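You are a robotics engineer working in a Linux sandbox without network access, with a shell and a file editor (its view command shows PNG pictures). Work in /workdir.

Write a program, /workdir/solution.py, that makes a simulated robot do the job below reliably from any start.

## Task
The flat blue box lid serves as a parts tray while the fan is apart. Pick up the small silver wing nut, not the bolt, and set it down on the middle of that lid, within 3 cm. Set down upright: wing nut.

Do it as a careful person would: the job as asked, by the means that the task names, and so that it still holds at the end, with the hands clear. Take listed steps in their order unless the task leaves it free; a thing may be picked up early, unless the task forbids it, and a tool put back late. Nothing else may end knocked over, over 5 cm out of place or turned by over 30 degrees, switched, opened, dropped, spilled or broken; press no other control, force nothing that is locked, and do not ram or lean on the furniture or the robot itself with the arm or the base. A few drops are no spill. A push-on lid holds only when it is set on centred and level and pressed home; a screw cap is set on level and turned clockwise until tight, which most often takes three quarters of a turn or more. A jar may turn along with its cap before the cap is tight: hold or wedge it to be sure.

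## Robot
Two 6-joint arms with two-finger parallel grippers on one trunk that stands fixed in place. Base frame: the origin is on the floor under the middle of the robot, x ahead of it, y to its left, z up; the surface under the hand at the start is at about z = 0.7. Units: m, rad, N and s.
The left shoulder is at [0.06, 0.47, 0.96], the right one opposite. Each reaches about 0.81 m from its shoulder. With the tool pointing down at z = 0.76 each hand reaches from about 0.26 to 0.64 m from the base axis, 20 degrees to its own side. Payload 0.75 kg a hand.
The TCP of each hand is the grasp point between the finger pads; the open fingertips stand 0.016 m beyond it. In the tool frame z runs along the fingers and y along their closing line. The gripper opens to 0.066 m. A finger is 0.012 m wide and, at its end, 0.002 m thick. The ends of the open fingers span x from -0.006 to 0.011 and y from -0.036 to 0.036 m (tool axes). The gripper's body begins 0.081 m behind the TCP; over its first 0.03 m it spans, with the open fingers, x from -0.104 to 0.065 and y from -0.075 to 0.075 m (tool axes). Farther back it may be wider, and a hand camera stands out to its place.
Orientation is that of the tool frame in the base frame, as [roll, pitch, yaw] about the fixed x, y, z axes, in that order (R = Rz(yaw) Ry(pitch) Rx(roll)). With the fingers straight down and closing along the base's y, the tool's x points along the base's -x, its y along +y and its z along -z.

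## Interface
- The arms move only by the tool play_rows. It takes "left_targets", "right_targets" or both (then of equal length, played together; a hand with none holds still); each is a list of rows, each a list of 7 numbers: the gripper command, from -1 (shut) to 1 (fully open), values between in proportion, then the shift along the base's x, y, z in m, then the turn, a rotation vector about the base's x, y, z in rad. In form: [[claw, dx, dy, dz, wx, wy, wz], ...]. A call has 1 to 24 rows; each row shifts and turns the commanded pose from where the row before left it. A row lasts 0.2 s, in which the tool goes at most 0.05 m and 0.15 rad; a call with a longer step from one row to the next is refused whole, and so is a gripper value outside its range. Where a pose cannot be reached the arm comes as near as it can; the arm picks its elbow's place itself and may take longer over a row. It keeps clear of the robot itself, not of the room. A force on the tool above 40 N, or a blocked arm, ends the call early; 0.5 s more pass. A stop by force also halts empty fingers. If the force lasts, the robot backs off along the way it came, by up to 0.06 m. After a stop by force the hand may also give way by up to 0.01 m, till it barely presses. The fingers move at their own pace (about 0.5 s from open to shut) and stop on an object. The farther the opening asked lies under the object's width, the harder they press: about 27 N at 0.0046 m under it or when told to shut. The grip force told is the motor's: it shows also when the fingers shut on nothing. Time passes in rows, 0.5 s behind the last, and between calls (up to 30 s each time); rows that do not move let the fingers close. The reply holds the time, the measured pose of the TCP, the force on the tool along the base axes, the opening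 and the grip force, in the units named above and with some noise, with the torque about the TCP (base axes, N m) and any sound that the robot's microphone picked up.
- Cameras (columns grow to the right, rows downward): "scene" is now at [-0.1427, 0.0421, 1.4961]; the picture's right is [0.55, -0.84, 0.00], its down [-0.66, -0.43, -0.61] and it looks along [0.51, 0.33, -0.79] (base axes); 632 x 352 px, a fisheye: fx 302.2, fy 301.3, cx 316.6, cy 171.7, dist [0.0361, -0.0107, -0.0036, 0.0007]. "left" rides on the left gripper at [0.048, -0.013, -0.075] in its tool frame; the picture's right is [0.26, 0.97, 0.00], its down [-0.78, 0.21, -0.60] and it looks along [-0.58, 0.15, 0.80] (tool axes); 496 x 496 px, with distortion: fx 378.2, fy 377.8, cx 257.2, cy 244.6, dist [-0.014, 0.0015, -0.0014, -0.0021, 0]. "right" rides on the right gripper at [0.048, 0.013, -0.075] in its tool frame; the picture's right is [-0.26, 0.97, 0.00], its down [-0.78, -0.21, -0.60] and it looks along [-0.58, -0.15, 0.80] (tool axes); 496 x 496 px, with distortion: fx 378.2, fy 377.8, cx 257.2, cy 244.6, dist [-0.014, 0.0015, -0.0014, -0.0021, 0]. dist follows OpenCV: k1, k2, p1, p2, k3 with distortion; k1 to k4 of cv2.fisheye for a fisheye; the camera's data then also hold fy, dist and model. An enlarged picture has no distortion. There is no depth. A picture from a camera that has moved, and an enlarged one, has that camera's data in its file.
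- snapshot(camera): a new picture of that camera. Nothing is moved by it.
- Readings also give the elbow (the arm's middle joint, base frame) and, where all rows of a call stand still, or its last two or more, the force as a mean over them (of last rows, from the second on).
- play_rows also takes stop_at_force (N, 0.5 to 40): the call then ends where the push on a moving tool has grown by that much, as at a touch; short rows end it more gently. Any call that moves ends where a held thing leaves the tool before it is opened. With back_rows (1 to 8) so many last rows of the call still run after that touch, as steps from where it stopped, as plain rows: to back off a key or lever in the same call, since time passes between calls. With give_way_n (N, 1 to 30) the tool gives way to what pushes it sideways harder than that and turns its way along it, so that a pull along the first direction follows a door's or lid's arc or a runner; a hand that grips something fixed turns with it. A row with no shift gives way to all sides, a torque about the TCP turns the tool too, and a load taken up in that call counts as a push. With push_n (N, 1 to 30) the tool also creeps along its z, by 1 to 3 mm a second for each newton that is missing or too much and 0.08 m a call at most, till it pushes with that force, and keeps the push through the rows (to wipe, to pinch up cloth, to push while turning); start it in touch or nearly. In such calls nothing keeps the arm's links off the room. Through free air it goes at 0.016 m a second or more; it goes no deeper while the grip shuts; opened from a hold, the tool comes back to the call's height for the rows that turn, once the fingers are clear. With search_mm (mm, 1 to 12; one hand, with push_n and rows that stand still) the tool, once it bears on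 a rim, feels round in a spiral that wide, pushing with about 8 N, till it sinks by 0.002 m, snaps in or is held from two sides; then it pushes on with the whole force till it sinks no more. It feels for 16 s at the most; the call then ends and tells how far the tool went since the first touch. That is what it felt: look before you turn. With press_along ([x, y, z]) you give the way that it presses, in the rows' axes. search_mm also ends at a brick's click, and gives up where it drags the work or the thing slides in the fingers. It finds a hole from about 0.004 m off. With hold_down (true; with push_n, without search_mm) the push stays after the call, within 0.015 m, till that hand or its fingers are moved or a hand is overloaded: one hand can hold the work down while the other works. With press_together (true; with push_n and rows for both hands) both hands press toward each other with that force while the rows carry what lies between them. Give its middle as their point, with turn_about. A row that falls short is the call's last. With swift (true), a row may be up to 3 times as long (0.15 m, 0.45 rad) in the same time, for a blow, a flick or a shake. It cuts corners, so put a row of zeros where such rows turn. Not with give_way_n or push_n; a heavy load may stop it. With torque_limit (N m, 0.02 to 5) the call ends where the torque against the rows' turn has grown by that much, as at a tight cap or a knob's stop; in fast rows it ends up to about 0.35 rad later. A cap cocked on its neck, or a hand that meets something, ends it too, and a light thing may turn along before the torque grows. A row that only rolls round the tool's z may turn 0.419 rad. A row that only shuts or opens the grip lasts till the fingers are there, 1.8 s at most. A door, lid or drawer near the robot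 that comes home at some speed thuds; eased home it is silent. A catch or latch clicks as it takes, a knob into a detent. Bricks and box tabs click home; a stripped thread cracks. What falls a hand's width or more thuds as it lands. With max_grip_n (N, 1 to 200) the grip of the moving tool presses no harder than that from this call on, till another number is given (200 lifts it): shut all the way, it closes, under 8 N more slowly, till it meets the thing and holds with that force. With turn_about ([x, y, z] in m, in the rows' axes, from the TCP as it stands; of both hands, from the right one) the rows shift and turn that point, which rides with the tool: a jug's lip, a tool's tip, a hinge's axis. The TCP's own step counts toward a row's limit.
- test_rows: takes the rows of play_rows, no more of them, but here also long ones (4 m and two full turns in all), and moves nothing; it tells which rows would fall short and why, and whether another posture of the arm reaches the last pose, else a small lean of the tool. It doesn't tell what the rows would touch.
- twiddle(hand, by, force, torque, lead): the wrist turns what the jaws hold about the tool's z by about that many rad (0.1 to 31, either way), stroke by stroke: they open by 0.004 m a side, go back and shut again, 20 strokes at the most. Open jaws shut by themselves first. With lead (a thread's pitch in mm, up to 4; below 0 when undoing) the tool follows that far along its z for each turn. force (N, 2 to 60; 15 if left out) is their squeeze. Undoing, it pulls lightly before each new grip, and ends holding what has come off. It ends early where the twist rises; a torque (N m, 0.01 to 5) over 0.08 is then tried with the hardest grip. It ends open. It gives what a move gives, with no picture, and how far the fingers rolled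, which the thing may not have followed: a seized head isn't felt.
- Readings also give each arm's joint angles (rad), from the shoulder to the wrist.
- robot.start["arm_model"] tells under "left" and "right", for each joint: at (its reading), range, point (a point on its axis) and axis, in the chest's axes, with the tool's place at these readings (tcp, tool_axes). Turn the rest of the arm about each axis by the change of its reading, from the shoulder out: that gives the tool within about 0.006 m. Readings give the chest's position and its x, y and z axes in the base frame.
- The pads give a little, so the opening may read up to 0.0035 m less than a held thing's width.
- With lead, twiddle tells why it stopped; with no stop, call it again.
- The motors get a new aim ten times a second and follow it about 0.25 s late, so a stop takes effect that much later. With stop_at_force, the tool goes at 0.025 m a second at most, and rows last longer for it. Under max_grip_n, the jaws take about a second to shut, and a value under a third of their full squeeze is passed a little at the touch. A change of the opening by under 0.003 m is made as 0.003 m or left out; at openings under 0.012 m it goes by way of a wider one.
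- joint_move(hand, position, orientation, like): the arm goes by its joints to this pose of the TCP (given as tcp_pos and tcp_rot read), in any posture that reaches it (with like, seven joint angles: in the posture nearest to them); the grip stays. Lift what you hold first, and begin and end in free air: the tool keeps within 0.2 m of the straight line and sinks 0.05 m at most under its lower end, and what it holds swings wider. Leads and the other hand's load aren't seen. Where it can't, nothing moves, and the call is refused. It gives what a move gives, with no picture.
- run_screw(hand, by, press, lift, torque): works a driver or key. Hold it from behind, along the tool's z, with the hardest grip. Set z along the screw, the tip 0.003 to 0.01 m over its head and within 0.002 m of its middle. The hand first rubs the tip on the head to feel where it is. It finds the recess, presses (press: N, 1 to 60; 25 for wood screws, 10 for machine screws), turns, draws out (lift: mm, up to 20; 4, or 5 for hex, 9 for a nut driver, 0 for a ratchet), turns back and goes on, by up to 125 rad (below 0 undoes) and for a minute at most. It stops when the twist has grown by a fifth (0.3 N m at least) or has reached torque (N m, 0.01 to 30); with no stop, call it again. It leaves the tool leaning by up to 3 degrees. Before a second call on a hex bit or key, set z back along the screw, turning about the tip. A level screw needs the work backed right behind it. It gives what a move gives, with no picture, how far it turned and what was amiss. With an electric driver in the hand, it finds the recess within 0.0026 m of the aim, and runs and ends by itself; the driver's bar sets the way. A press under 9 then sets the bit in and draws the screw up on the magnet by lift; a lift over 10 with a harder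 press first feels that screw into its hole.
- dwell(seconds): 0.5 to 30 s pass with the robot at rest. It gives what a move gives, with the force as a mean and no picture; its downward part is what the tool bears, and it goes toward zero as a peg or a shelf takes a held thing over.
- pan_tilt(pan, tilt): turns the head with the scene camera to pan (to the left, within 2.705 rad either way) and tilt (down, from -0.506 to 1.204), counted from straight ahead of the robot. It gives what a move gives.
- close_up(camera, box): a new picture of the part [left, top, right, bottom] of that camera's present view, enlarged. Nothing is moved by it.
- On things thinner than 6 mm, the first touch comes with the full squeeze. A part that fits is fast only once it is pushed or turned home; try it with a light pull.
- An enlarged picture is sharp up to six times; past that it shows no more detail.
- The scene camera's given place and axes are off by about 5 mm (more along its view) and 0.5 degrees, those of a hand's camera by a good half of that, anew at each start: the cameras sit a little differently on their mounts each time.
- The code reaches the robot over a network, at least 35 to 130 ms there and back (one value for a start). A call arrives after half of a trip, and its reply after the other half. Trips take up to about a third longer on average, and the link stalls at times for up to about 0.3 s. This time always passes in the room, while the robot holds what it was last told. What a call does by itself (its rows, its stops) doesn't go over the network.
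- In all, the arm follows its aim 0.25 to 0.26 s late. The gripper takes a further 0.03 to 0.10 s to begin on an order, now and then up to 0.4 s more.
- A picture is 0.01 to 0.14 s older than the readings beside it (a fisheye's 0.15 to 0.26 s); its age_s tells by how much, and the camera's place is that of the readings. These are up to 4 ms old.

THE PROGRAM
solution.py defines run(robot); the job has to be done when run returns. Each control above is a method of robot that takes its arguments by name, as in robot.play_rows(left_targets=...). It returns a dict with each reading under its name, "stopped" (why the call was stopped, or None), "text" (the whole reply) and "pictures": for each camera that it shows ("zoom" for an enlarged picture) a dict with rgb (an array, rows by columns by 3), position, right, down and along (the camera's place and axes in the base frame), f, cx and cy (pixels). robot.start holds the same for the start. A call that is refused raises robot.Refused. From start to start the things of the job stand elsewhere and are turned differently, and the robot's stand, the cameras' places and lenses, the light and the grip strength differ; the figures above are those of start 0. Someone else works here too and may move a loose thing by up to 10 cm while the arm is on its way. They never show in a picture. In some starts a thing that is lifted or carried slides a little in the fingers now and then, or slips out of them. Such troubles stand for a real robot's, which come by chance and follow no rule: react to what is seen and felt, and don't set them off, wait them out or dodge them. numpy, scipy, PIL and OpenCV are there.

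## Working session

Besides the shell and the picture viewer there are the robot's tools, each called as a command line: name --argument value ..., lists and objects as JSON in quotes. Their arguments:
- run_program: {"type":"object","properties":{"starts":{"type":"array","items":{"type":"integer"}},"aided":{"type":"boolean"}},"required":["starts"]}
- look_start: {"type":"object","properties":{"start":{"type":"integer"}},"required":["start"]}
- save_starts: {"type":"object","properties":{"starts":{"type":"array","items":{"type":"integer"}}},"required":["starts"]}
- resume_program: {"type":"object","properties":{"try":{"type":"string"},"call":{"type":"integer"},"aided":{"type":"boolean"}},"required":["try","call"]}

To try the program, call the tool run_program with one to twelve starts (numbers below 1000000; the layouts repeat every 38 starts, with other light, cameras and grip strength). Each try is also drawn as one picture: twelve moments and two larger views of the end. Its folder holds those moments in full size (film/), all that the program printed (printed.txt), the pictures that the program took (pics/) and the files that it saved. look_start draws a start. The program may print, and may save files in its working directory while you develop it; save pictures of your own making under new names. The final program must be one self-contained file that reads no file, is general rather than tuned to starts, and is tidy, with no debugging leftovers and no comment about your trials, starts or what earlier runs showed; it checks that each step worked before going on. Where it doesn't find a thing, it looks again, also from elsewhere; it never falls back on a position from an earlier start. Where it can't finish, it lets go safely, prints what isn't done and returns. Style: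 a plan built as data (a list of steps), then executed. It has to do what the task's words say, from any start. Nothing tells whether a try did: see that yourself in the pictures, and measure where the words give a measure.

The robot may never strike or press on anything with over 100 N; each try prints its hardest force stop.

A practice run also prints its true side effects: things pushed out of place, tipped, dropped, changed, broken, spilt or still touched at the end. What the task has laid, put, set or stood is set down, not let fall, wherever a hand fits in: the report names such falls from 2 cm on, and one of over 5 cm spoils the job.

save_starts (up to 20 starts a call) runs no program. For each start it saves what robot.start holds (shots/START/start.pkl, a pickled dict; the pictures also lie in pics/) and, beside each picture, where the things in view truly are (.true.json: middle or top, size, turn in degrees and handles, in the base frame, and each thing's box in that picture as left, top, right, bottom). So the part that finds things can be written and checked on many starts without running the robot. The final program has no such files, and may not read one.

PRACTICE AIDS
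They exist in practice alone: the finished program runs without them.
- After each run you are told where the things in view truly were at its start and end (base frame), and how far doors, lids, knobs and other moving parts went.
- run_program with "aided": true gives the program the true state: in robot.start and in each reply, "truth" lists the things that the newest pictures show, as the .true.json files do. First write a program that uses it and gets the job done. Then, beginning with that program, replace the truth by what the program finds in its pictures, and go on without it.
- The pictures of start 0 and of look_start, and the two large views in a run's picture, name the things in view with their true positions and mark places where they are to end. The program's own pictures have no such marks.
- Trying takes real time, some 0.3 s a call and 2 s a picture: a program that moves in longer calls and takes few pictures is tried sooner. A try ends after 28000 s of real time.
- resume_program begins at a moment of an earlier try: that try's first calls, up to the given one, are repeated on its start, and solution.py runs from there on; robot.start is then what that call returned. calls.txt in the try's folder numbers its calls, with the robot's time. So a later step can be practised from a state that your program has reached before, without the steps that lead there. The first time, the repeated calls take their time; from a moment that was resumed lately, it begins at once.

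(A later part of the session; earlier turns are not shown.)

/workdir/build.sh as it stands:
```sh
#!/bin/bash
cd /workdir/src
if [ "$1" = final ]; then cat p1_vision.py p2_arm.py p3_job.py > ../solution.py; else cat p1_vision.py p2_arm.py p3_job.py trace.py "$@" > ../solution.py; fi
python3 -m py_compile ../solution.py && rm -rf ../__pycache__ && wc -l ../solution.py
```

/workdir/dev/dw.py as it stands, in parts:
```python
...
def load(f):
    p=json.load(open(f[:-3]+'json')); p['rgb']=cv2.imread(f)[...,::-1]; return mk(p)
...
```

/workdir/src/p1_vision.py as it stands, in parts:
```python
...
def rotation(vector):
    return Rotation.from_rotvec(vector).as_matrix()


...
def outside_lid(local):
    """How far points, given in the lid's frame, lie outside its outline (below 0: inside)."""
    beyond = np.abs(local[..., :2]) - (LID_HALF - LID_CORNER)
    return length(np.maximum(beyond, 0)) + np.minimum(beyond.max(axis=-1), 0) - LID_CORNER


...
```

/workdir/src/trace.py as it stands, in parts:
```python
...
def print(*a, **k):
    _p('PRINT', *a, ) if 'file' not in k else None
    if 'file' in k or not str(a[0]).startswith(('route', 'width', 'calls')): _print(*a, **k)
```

run_program --starts '[300,301,302,303,304,305,306,307,308,309,310,311]'

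```text
start 300: the program ran to its end; ended at 139 s after 113 calls; force stops 0; side effects: none; picture: runs/028_start300/film.png
truly, at the start (base frame, m): wing nut middle [0.289, -0.205, 0.71], turned 144.0 degrees; box lid middle [0.371, 0.152, 0.712], turned 4.0 degrees; bolt middle [0.45, -0.22, 0.709], turned -90.0 degrees; paint brush middle [0.56, -0.33, 0.708], turned 5.0 degrees; sponge middle [0.68, -0.165, 0.716]; fourth rim clip of the small front guard middle [0.647, -0.523, 0.779], turned to 70.0 degrees (shut 0.0, open 70.0); washing up bowl middle [0.79, 0.09, 0.775], turned -90.0 degrees; third rim clip of the small front guard middle [0.865, -0.444, 0.779], turned to 70.0 degrees (shut 0.0, open 70.0)
truly, at the end (base frame, m): wing nut middle [0.369, 0.154, 0.729], turned 74.0 degrees; box lid middle [0.372, 0.151, 0.712], turned 4.0 degrees; bolt middle [0.45, -0.22, 0.709], turned -90.0 degrees; paint brush middle [0.56, -0.33, 0.708], turned 5.0 degrees; fourth rim clip of the small front guard middle [0.647, -0.523, 0.779], turned to 70.0 degrees (shut 0.0, open 70.0)
truly, parts that move: fourth rim clip of the small front guard turns from 0 (shut) to 70 (open) degrees: 70 at the start, 70 to 70 on the way, 70 at the end; third rim clip of the small front guard turns from 0 (shut) to 70 (open) degrees: 70 at the start, 70 to 70 on the way, 70 at the end
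Done: the wing nut stands 5 mm from the middle of the lid.

start 301: the program ran to its end; ended at 145 s after 115 calls; force stops 0; side effects: none; picture: runs/028_start301/film.png
truly, at the start (base frame, m): wing nut middle [0.331, -0.128, 0.71], turned 129.0 degrees; box lid middle [0.44, 0.157, 0.712], turned -77.0 degrees; bolt middle [0.55, -0.17, 0.709], turned -90.0 degrees; paint brush middle [0.66, -0.28, 0.708], turned 5.0 degrees
truly, at the end (base frame, m): wing nut middle [0.431, 0.151, 0.729], turned 88.0 degrees; box lid middle [0.434, 0.153, 0.712], turned -78.0 degrees; bolt middle [0.55, -0.17, 0.709], turned -90.0 degrees; paint brush middle [0.66, -0.28, 0.708], turned 5.0 degrees; fourth rim clip of the small front guard middle [0.747, -0.473, 0.779], turned to 70.0 degrees (shut 0.0, open 70.0)
truly, parts that move: fourth rim clip of the small front guard turns from 0 (shut) to 70 (open) degrees: 70 at the start, 70 to 70 on the way, 70 at the end
Done: the wing nut stands 2 mm from the middle of the lid.

start 302: the program ran to its end; ended at 73 s after 63 calls; force stops 0; side effects: none; picture: runs/028_start302/film.png
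truly, at the start (base frame, m): wing nut middle [0.305, -0.024, 0.71], turned -13.0 degrees; box lid middle [0.368, 0.183, 0.712], turned 2.0 degrees; bolt middle [0.45, -0.17, 0.709], turned -90.0 degrees; paint brush middle [0.56, -0.28, 0.708], turned 5.0 degrees; sponge middle [0.68, -0.115, 0.716]
truly, at the end (base frame, m): wing nut middle [0.372, 0.189, 0.729], turned 3.0 degrees; box lid middle [0.368, 0.183, 0.712], turned 2.0 degrees; paint brush middle [0.56, -0.28, 0.708], turned 5.0 degrees; bolt middle [0.45, -0.17, 0.709], turned -90.0 degrees; fourth rim clip of the small front guard middle [0.647, -0.473, 0.779], turned to 70.0 degrees (shut 0.0, open 70.0)
truly, parts that move: fourth rim clip of the small front guard turns from 0 (shut) to 70 (open) degrees: 70 at the start, 70 to 70 on the way, 70 at the end
Done: the wing nut stands 5 mm from the middle of the lid.

start 303: the program ran to its end; ended at 294 s after 210 calls; force stops 0; side effects: none; picture: runs/028_start303/film.png
truly, at the start (base frame, m): wing nut middle [0.417, -0.139, 0.71], turned 4.0 degrees; box lid middle [0.465, 0.133, 0.712], turned 91.0 degrees; bolt middle [0.5, -0.17, 0.709], turned -90.0 degrees; paint brush middle [0.61, -0.28, 0.708], turned 5.0 degrees; sponge middle [0.73, -0.115, 0.716]
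truly, at the end (base frame, m): wing nut middle [0.471, 0.145, 0.729], turned 30.0 degrees; box lid middle [0.469, 0.143, 0.712], turned 92.0 degrees; bolt middle [0.5, -0.17, 0.709], turned -90.0 degrees; paint brush middle [0.61, -0.28, 0.708], turned 5.0 degrees; fourth rim clip of the small front guard middle [0.697, -0.473, 0.779], turned to 70.0 degrees (shut 0.0, open 70.0)
truly, parts that move: fourth rim clip of the small front guard turns from 0 (shut) to 70 (open) degrees: 70 at the start, 70 to 70 on the way, 70 at the end
Could not hover over the wing nut: the wing nut is not where it was.
Could not come down to the wings: the hand rests on something.
Could not put the fingers round the wing nut: a finger rests on something.
Could not come down to the wings: the hand rests on something.
Done: the wing nut stands 3 mm from the middle of the lid.

start 304: the program ran to its end; ended at 107 s after 79 calls; force stops 0; side effects: none; picture: runs/028_start304/film.png
truly, at the start (base frame, m): box lid middle [0.354, 0.034, 0.712], turned 9.0 degrees; bolt middle [0.45, -0.22, 0.709], turned -90.0 degrees; paint brush middle [0.56, -0.33, 0.708], turned 5.0 degrees; sponge middle [0.68, -0.165, 0.716]
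truly, at the end (base frame, m): wing nut middle [0.354, 0.04, 0.729], turned 61.0 degrees; box lid middle [0.354, 0.034, 0.712], turned 9.0 degrees; bolt middle [0.45, -0.22, 0.709], turned -90.0 degrees; paint brush middle [0.56, -0.33, 0.708], turned 5.0 degrees; fourth rim clip of the small front guard middle [0.647, -0.523, 0.779], turned to 70.0 degrees (shut 0.0, open 70.0)
truly, parts that move: fourth rim clip of the small front guard turns from 0 (shut) to 70 (open) degrees: 70 at the start, 70 to 70 on the way, 70 at the end
Could not come nearer: the wing nut is not where it was.
Done: the wing nut stands 5 mm from the middle of the lid.

start 305: the program ran to its end; ended at 163 s after 141 calls; force stops 0; side effects: none; picture: runs/028_start305/film.png
truly, at the start (base frame, m): box lid middle [0.304, 0.178, 0.712], turned -98.0 degrees; bolt middle [0.4, -0.17, 0.709], turned -90.0 degrees; paint brush middle [0.51, -0.28, 0.708], turned 5.0 degrees; sponge middle [0.63, -0.115, 0.716]; washing up bowl middle [0.74, 0.14, 0.775], turned -90.0 degrees
truly, at the end (base frame, m): wing nut middle [0.308, 0.181, 0.729], turned -44.0 degrees; box lid middle [0.305, 0.177, 0.712], turned -98.0 degrees; fourth rim clip of the small front guard middle [0.597, -0.473, 0.779], turned to 70.0 degrees (shut 0.0, open 70.0); paint brush middle [0.51, -0.28, 0.708], turned 5.0 degrees; bolt middle [0.4, -0.17, 0.709], turned -90.0 degrees
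truly, parts that move: fourth rim clip of the small front guard turns from 0 (shut) to 70 (open) degrees: 70 at the start, 70 to 70 on the way, 70 at the end; fifth rim clip of the small front guard turns from 0 (shut) to 70 (open) degrees: 70 at the start, 70 to 70 on the way, 70 at the end
Could not come nearer: the wing nut is not where it was.
Done: the wing nut stands 2 mm from the middle of the lid.

start 306: the program ran to its end; ended at 174 s after 132 calls; force stops 0; side effects: none; picture: runs/028_start306/film.png
truly, at the start (base frame, m): wing nut middle [0.287, -0.137, 0.71], turned 43.0 degrees; box lid middle [0.314, 0.172, 0.712], turned 119.0 degrees; bolt middle [0.4, -0.17, 0.709], turned -90.0 degrees; paint brush middle [0.51, -0.28, 0.708], turned 5.0 degrees; sponge middle [0.63, -0.115, 0.716]; washing up bowl middle [0.74, 0.14, 0.775], turned -90.0 degrees
truly, at the end (base frame, m): wing nut middle [0.315, 0.17, 0.729], turned 34.0 degrees; box lid middle [0.317, 0.17, 0.712], turned 119.0 degrees; fourth rim clip of the small front guard middle [0.597, -0.473, 0.779], turned to 70.0 degrees (shut 0.0, open 70.0); paint brush middle [0.51, -0.28, 0.708], turned 5.0 degrees; bolt middle [0.4, -0.17, 0.709], turned -90.0 degrees
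truly, parts that move: fourth rim clip of the small front guard turns from 0 (shut) to 70 (open) degrees: 70 at the start, 70 to 70 on the way, 70 at the end; fifth rim clip of the small front guard turns from 0 (shut) to 70 (open) degrees: 70 at the start, 70 to 70 on the way, 70 at the end
Could not come nearer: the wing nut is not where it was.
Done: the wing nut stands 2 mm from the middle of the lid.

start 307: the program ran to its end; ended at 166 s after 132 calls; force stops 0; side effects: none; picture: runs/028_start307/film.png
truly, at the start (base frame, m): box lid middle [0.333, 0.159, 0.712], turned -10.0 degrees; bolt middle [0.4, -0.17, 0.709], turned -90.0 degrees; paint brush middle [0.51, -0.28, 0.708], turned 5.0 degrees; sponge middle [0.63, -0.115, 0.716]; washing up bowl middle [0.74, 0.14, 0.775], turned -90.0 degrees
truly, at the end (base frame, m): wing nut middle [0.338, 0.159, 0.729], turned 75.0 degrees; box lid middle [0.334, 0.158, 0.712], turned -10.0 degrees; fourth rim clip of the small front guard middle [0.597, -0.473, 0.779], turned to 70.0 degrees (shut 0.0, open 70.0); paint brush middle [0.51, -0.28, 0.708], turned 5.0 degrees; bolt middle [0.4, -0.17, 0.709], turned -90.0 degrees
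truly, parts that move: fourth rim clip of the small front guard turns from 0 (shut) to 70 (open) degrees: 70 at the start, 70 to 70 on the way, 70 at the end; fifth rim clip of the small front guard turns from 0 (shut) to 70 (open) degrees: 70 at the start, 70 to 70 on the way, 70 at the end
Done: the wing nut stands 2 mm from the middle of the lid.

start 308: the program ran to its end; ended at 80 s after 63 calls; force stops 0; side effects: none; picture: runs/028_start308/film.png
truly, at the start (base frame, m): wing nut middle [0.306, -0.066, 0.71], turned -119.0 degrees; box lid middle [0.305, 0.276, 0.712], turned -176.0 degrees; bolt middle [0.4, -0.12, 0.709], turned -90.0 degrees; paint brush middle [0.51, -0.23, 0.708], turned 5.0 degrees; sponge middle [0.63, -0.065, 0.716]; washing up bowl middle [0.74, 0.19, 0.775], turned -90.0 degrees
truly, at the end (base frame, m): wing nut middle [0.313, 0.276, 0.729], turned -120.0 degrees; box lid middle [0.304, 0.277, 0.712], turned -176.0 degrees; fourth rim clip of the small front guard middle [0.597, -0.423, 0.779], turned to 70.0 degrees (shut 0.0, open 70.0); paint brush middle [0.51, -0.23, 0.708], turned 5.0 degrees; bolt middle [0.4, -0.12, 0.709], turned -90.0 degrees; black sling bag middle [0.481, -0.696, 0.722]
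truly, parts that move: fourth rim clip of the small front guard turns from 0 (shut) to 70 (open) degrees: 70 at the start, 70 to 70 on the way, 70 at the end
Done: the wing nut stands 7 mm from the middle of the lid.

start 309: the program ran to its end; ended at 146 s after 125 calls; force stops 0; side effects: none; picture: runs/028_start309/film.png
truly, at the start (base frame, m): box lid middle [0.39, 0.157, 0.712], turned 169.0 degrees; bolt middle [0.5, -0.22, 0.709], turned -90.0 degrees; paint brush middle [0.61, -0.33, 0.708], turned 5.0 degrees
truly, at the end (base frame, m): wing nut middle [0.39, 0.158, 0.729], turned 155.0 degrees; box lid middle [0.391, 0.159, 0.712], turned 169.0 degrees; bolt middle [0.5, -0.22, 0.709], turned -90.0 degrees; paint brush middle [0.61, -0.33, 0.708], turned 5.0 degrees; fourth rim clip of the small front guard middle [0.697, -0.523, 0.779], turned to 70.0 degrees (shut 0.0, open 70.0)
truly, parts that move: fourth rim clip of the small front guard turns from 0 (shut) to 70 (open) degrees: 70 at the start, 70 to 70 on the way, 70 at the end
Done: the wing nut stands 3 mm from the middle of the lid.

start 310: the program ran to its end; ended at 178 s after 136 calls; force stops 0; side effects: none; picture: runs/028_start310/film.png
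truly, at the start (base frame, m): box lid middle [0.427, 0.057, 0.712], turned -164.0 degrees; bolt middle [0.5, -0.22, 0.709], turned -90.0 degrees; paint brush middle [0.61, -0.33, 0.708], turned 5.0 degrees; sponge middle [0.73, -0.165, 0.716]
truly, at the end (base frame, m): wing nut middle [0.434, 0.057, 0.729], turned -15.0 degrees; box lid middle [0.426, 0.056, 0.712], turned -164.0 degrees; bolt middle [0.5, -0.22, 0.709], turned -90.0 degrees; paint brush middle [0.61, -0.33, 0.708], turned 5.0 degrees; fourth rim clip of the small front guard middle [0.697, -0.523, 0.779], turned to 70.0 degrees (shut 0.0, open 70.0)
truly, parts that move: fourth rim clip of the small front guard turns from 0 (shut) to 70 (open) degrees: 70 at the start, 70 to 70 on the way, 70 at the end
Could not come nearer: the wing nut is not where it was.
Done: the wing nut stands 4 mm from the middle of the lid.

start 311: the program ran to its end; ended at 98 s after 83 calls; force stops 0; side effects: none; picture: runs/028_start311/film.png
truly, at the start (base frame, m): box lid middle [0.353, 0.161, 0.712], turned 167.0 degrees; bolt middle [0.45, -0.12, 0.709], turned -90.0 degrees; paint brush middle [0.56, -0.23, 0.708], turned 5.0 degrees; sponge middle [0.68, -0.065, 0.716]; fourth rim clip of the small front guard middle [0.647, -0.423, 0.779], turned to 70.0 degrees (shut 0.0, open 70.0)
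truly, at the end (base frame, m): wing nut middle [0.351, 0.163, 0.729], turned -105.0 degrees; box lid middle [0.35, 0.161, 0.712], turned 167.0 degrees; fourth rim clip of the small front guard middle [0.647, -0.423, 0.779], turned to 70.0 degrees (shut 0.0, open 70.0); paint brush middle [0.56, -0.23, 0.708], turned 5.0 degrees; bolt middle [0.45, -0.12, 0.709], turned -90.0 degrees; black sling bag middle [0.531, -0.696, 0.722]
truly, parts that move: fourth rim clip of the small front guard turns from 0 (shut) to 70 (open) degrees: 70 at the start, 70 to 70 on the way, 70 at the end
Done: the wing nut stands 0 mm from the middle of the lid.
```

View /workdir/runs/028_start303/film.png

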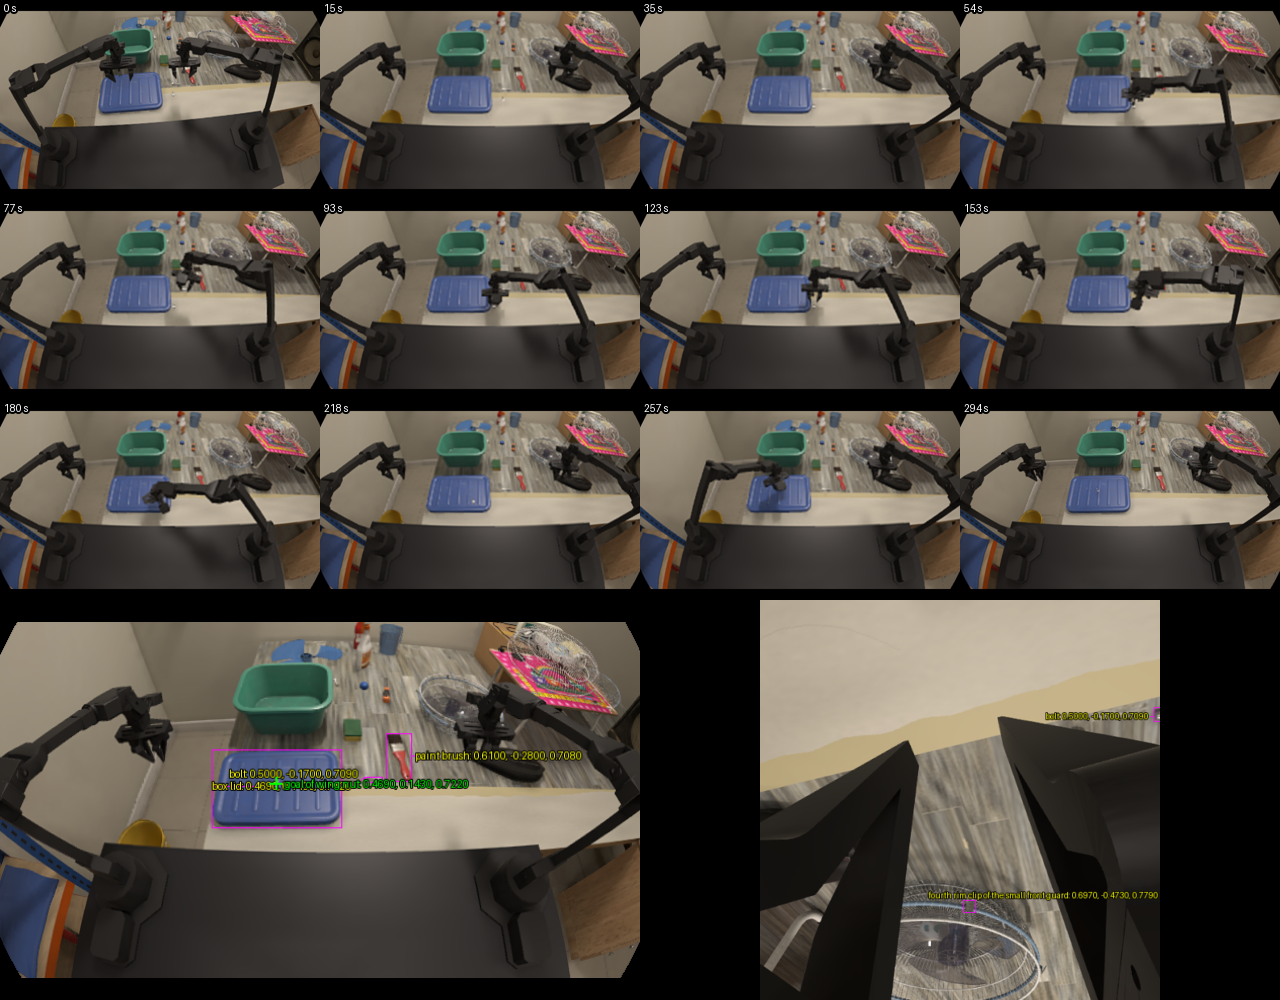

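```bash
cd /workdir; cp solution.py dev/final_v1.py; ./build.sh; ls runs/028_start303/pics | grep png | tr '\n' ' '
```

```text
1090 ../solution.py
000_left.png 000_right.png 000_scene.png 007_scene.png 008_zoom.png 009_zoom.png 010_zoom.png 017_zoom.png 021_zoom.png 022_zoom.png 028_zoom.png 029_zoom.png 030_zoom.png 039_zoom.png 042_zoom.png 051_zoom.png 052_zoom.png 053_zoom.png 064_zoom.png 066_zoom.png 074_zoom.png 081_zoom.png 088_zoom.png 089_zoom.png 090_zoom.png 100_zoom.png 105_zoom.png 113_zoom.png 114_zoom.png 115_zoom.png 125_zoom.png 127_zoom.png 129_zoom.png 143_zoom.png 173_zoom.png 174_zoom.png 175_zoom.png 183_zoom.png 187_zoom.png 191_zoom.png 193_zoom.png 206_zoom.png 237_zoom.png 238_zoom.png 239_zoom.png 
```

run_program --starts '[303]' --aided true

```text
start 303: the program ran to its end; ended at 139 s after 117 calls; force stops 0; side effects: none; picture: runs/029_start303/film.png
truly, at the start (base frame, m): wing nut middle [0.417, -0.139, 0.71], turned 4.0 degrees; box lid middle [0.465, 0.133, 0.712], turned 91.0 degrees; bolt middle [0.5, -0.17, 0.709], turned -90.0 degrees; paint brush middle [0.61, -0.28, 0.708], turned 5.0 degrees; sponge middle [0.73, -0.115, 0.716]
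truly, at the end (base frame, m): wing nut middle [0.469, 0.134, 0.729], turned 74.0 degrees; box lid middle [0.464, 0.133, 0.712], turned 91.0 degrees; bolt middle [0.5, -0.17, 0.709], turned -90.0 degrees; paint brush middle [0.61, -0.28, 0.708], turned 5.0 degrees; fourth rim clip of the small front guard middle [0.697, -0.473, 0.779], turned to 70.0 degrees (shut 0.0, open 70.0)
truly, parts that move: fourth rim clip of the small front guard turns from 0 (shut) to 70 (open) degrees: 70 at the start, 70 to 70 on the way, 70 at the end
Done: the wing nut stands 7 mm from the middle of the lid.
```

resume_program --try "028_start303" --call 27 --aided true

```text
start 303: the program crashed; ended at 41 s after 0 calls; force stops 0; side effects: wing nut was dragged, not carried; picture: runs/030_start303/film.png
truly, at the start (base frame, m): wing nut middle [0.417, -0.139, 0.71], turned 4.0 degrees; box lid middle [0.465, 0.133, 0.712], turned 91.0 degrees; bolt middle [0.5, -0.17, 0.709], turned -90.0 degrees; paint brush middle [0.61, -0.28, 0.708], turned 5.0 degrees; sponge middle [0.73, -0.115, 0.716]
truly, at the end (base frame, m): box lid middle [0.465, 0.133, 0.712], turned 91.0 degrees; bolt middle [0.5, -0.17, 0.709], turned -90.0 degrees; paint brush middle [0.61, -0.28, 0.708], turned 5.0 degrees; fourth rim clip of the small front guard middle [0.697, -0.473, 0.779], turned to 70.0 degrees (shut 0.0, open 70.0)
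truly, parts that move: fourth rim clip of the small front guard turns from 0 (shut) to 70 (open) degrees: 70 at the start, 70 to 70 on the way, 70 at the end
Traceback (most recent call last):
  File "solution.py", line 1072, in run
    try: _run(_Robot(robot))
         ~~~~^^^^^^^^^^^^^^^
  File "solution.py", line 1001, in run
    job = Job(robot)
  File "solution.py", line 644, in __init__
    self.arms = {name: Arm(robot, name) for name in PARKS}
                       ~~~^^^^^^^^^^^^^
  File "solution.py", line 441, in __init__
    self.camera = Camera(robot, name, robot.start["pictures"][name], self.pose())
                                      ~~~~~~~~~~~~~~~~~~~~~~~^^^^^^
KeyError: 'left'
```

```bash
cd /workdir/dev; python3 mont.py ../runs/028_start303 4 300 030_zoom 039_zoom 042_zoom 064_zoom 074_zoom 081_zoom 105_zoom 143_zoom 2>&1 | tail -2; cat mont.py; sed -n 20,32p ../runs/028_start303/calls.txt
```

```text
import sys,cv2,numpy as np
def mont(ims,n,size=None,out='/workdir/dev/v.png'):
    if size: ims=[cv2.resize(i,(size,size),interpolation=cv2.INTER_AREA) for i in ims]
    while len(ims)%n: ims.append(np.zeros_like(ims[0]))
    cv2.imwrite(out,np.vstack([np.hstack(ims[i:i+n]) for i in range(0,len(ims),n)]))
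if __name__=='__main__':
    d=sys.argv[1]; mont([cv2.imread(f'{d}/pics/{n}.png') for n in sys.argv[4:]],int(sys.argv[2]),int(sys.argv[3]))
20 23.2 s play_rows
21 25.2 s play_rows
22 25.3 s test_rows
23 28.1 s play_rows
24 28.2 s close_up
25 28.4 s close_up
26 34.9 s close_up
27 41.3 s test_rows
28 41.4 s test_rows
29 41.5 s test_rows
30 41.6 s test_rows
31 45.0 s play_rows
32 46.0 s play_rows
```

View /workdir/dev/v.png

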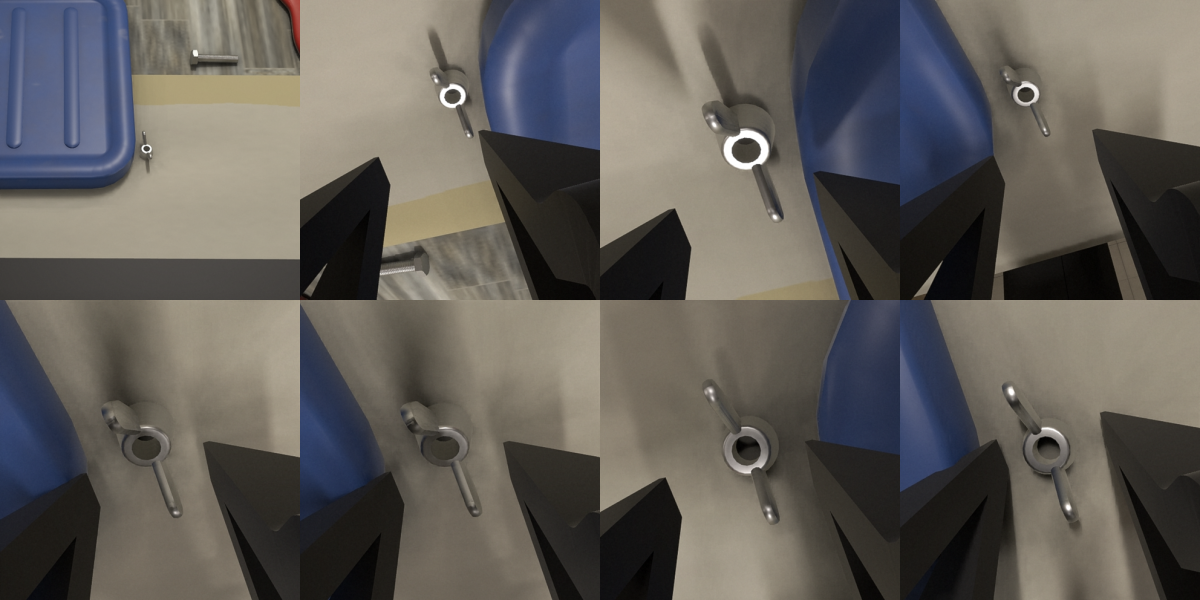

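```bash
cd /workdir; python3 - <<'E'
import pickle,glob
f=sorted(glob.glob('/workdir/shots/*/start.pkl'))[0]
s=pickle.load(open(f,'rb')); print(list(s.keys()))
E
grep -n "start\[" src/p*.py
```

```text
['stopped', 'text', 'time_s', 'left_tcp_pos', 'left_tcp_rot', 'left_ft_force', 'left_ft_torque', 'left_gripper_width', 'left_grasp_force', 'left_joint angles', 'left_elbow', 'right_tcp_pos', 'right_tcp_rot', 'right_ft_force', 'right_ft_torque', 'right_gripper_width', 'right_grasp_force', 'right_joint angles', 'right_elbow', 'chest position', 'chest axes', 'head pan, tilt', 'pictures', 'arm_model']
src/p2_arm.py:61:    shift, turn = end[0] - start[0], Rotation.from_matrix(end[1] @ start[1].T).as_rotvec()
src/p2_arm.py:76:        model = robot.start["arm_model"][name]
src/p2_arm.py:78:        self.shoulder = shoulder + robot.start["chest position"]
src/p2_arm.py:80:        self.camera = Camera(robot, name, robot.start["pictures"][name], self.pose())
```

```bash
cd /workdir; cat > /tmp/h.py <<'E'
import re,glob,numpy as np,sys
sys.path.insert(0,'/workdir/dev')
import final_v1 as S
out=[]
for f in sorted(glob.glob('runs/0*_*/trace.txt')):
    if f[5:8] in('020','021','022','023'): continue
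    st={}; seen=set()
    for l in open(f):
        if l.startswith('== grip'): break
        m=re.search(r'true (wing nut|box lid|bolt) \[(.*?)\] (\S+) (\S+)',l)
        if m: st[m.group(1)]=(np.array([float(x) for x in m.group(2).split(',')]),float(m.group(3))); 
        if 'not where it was' in l: seen.add('moved')
    if len(st)<3: continue
    n,ny=st['wing nut']; L,ly=st['box lid']; b,by=st['bolt']
    gap=S.outside_lid((n-L)@S.rotation(S.UP*ly*S.DEG))
    out.append((round(gap*1000),round(np.linalg.norm((n-b)[:2])*1000),f[5:-10],'moved' if seen else ''))
print(len(out),sum(o[3]=='moved' for o in out)); print(sorted(out)[:14]); print(sorted(out,key=lambda o:o[1])[:10])
E
python3 /tmp/h.py | tr -d "'"
```

```text
93 34
[(29, 80, 013_start8, moved), (29, 221, 018_start53, moved), (31, 110, 018_start59, moved), (35, 214, 025_start106, moved), (35, 291, 019_start74, moved), (44, 256, 019_start63, moved), (48, 186, 025_start99, moved), (50, 183, 017_start48, moved), (51, 127, 018_start57, moved), (51, 129, 015_start31, moved), (53, 110, 018_start58, ), (53, 110, 025_start96, ), (53, 222, 013_start6, ), (59, 210, 013_start14, )]
[(99, 44, 017_start51, ), (61, 47, 025_start95, ), (175, 48, 025_start103, moved), (107, 48, 026_start115, moved), (114, 56, 019_start70, ), (90, 61, 017_start49, moved), (107, 65, 018_start60, ), (107, 65, 025_start98, ), (207, 69, 026_start108, moved), (88, 70, 026_start114, )]
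```

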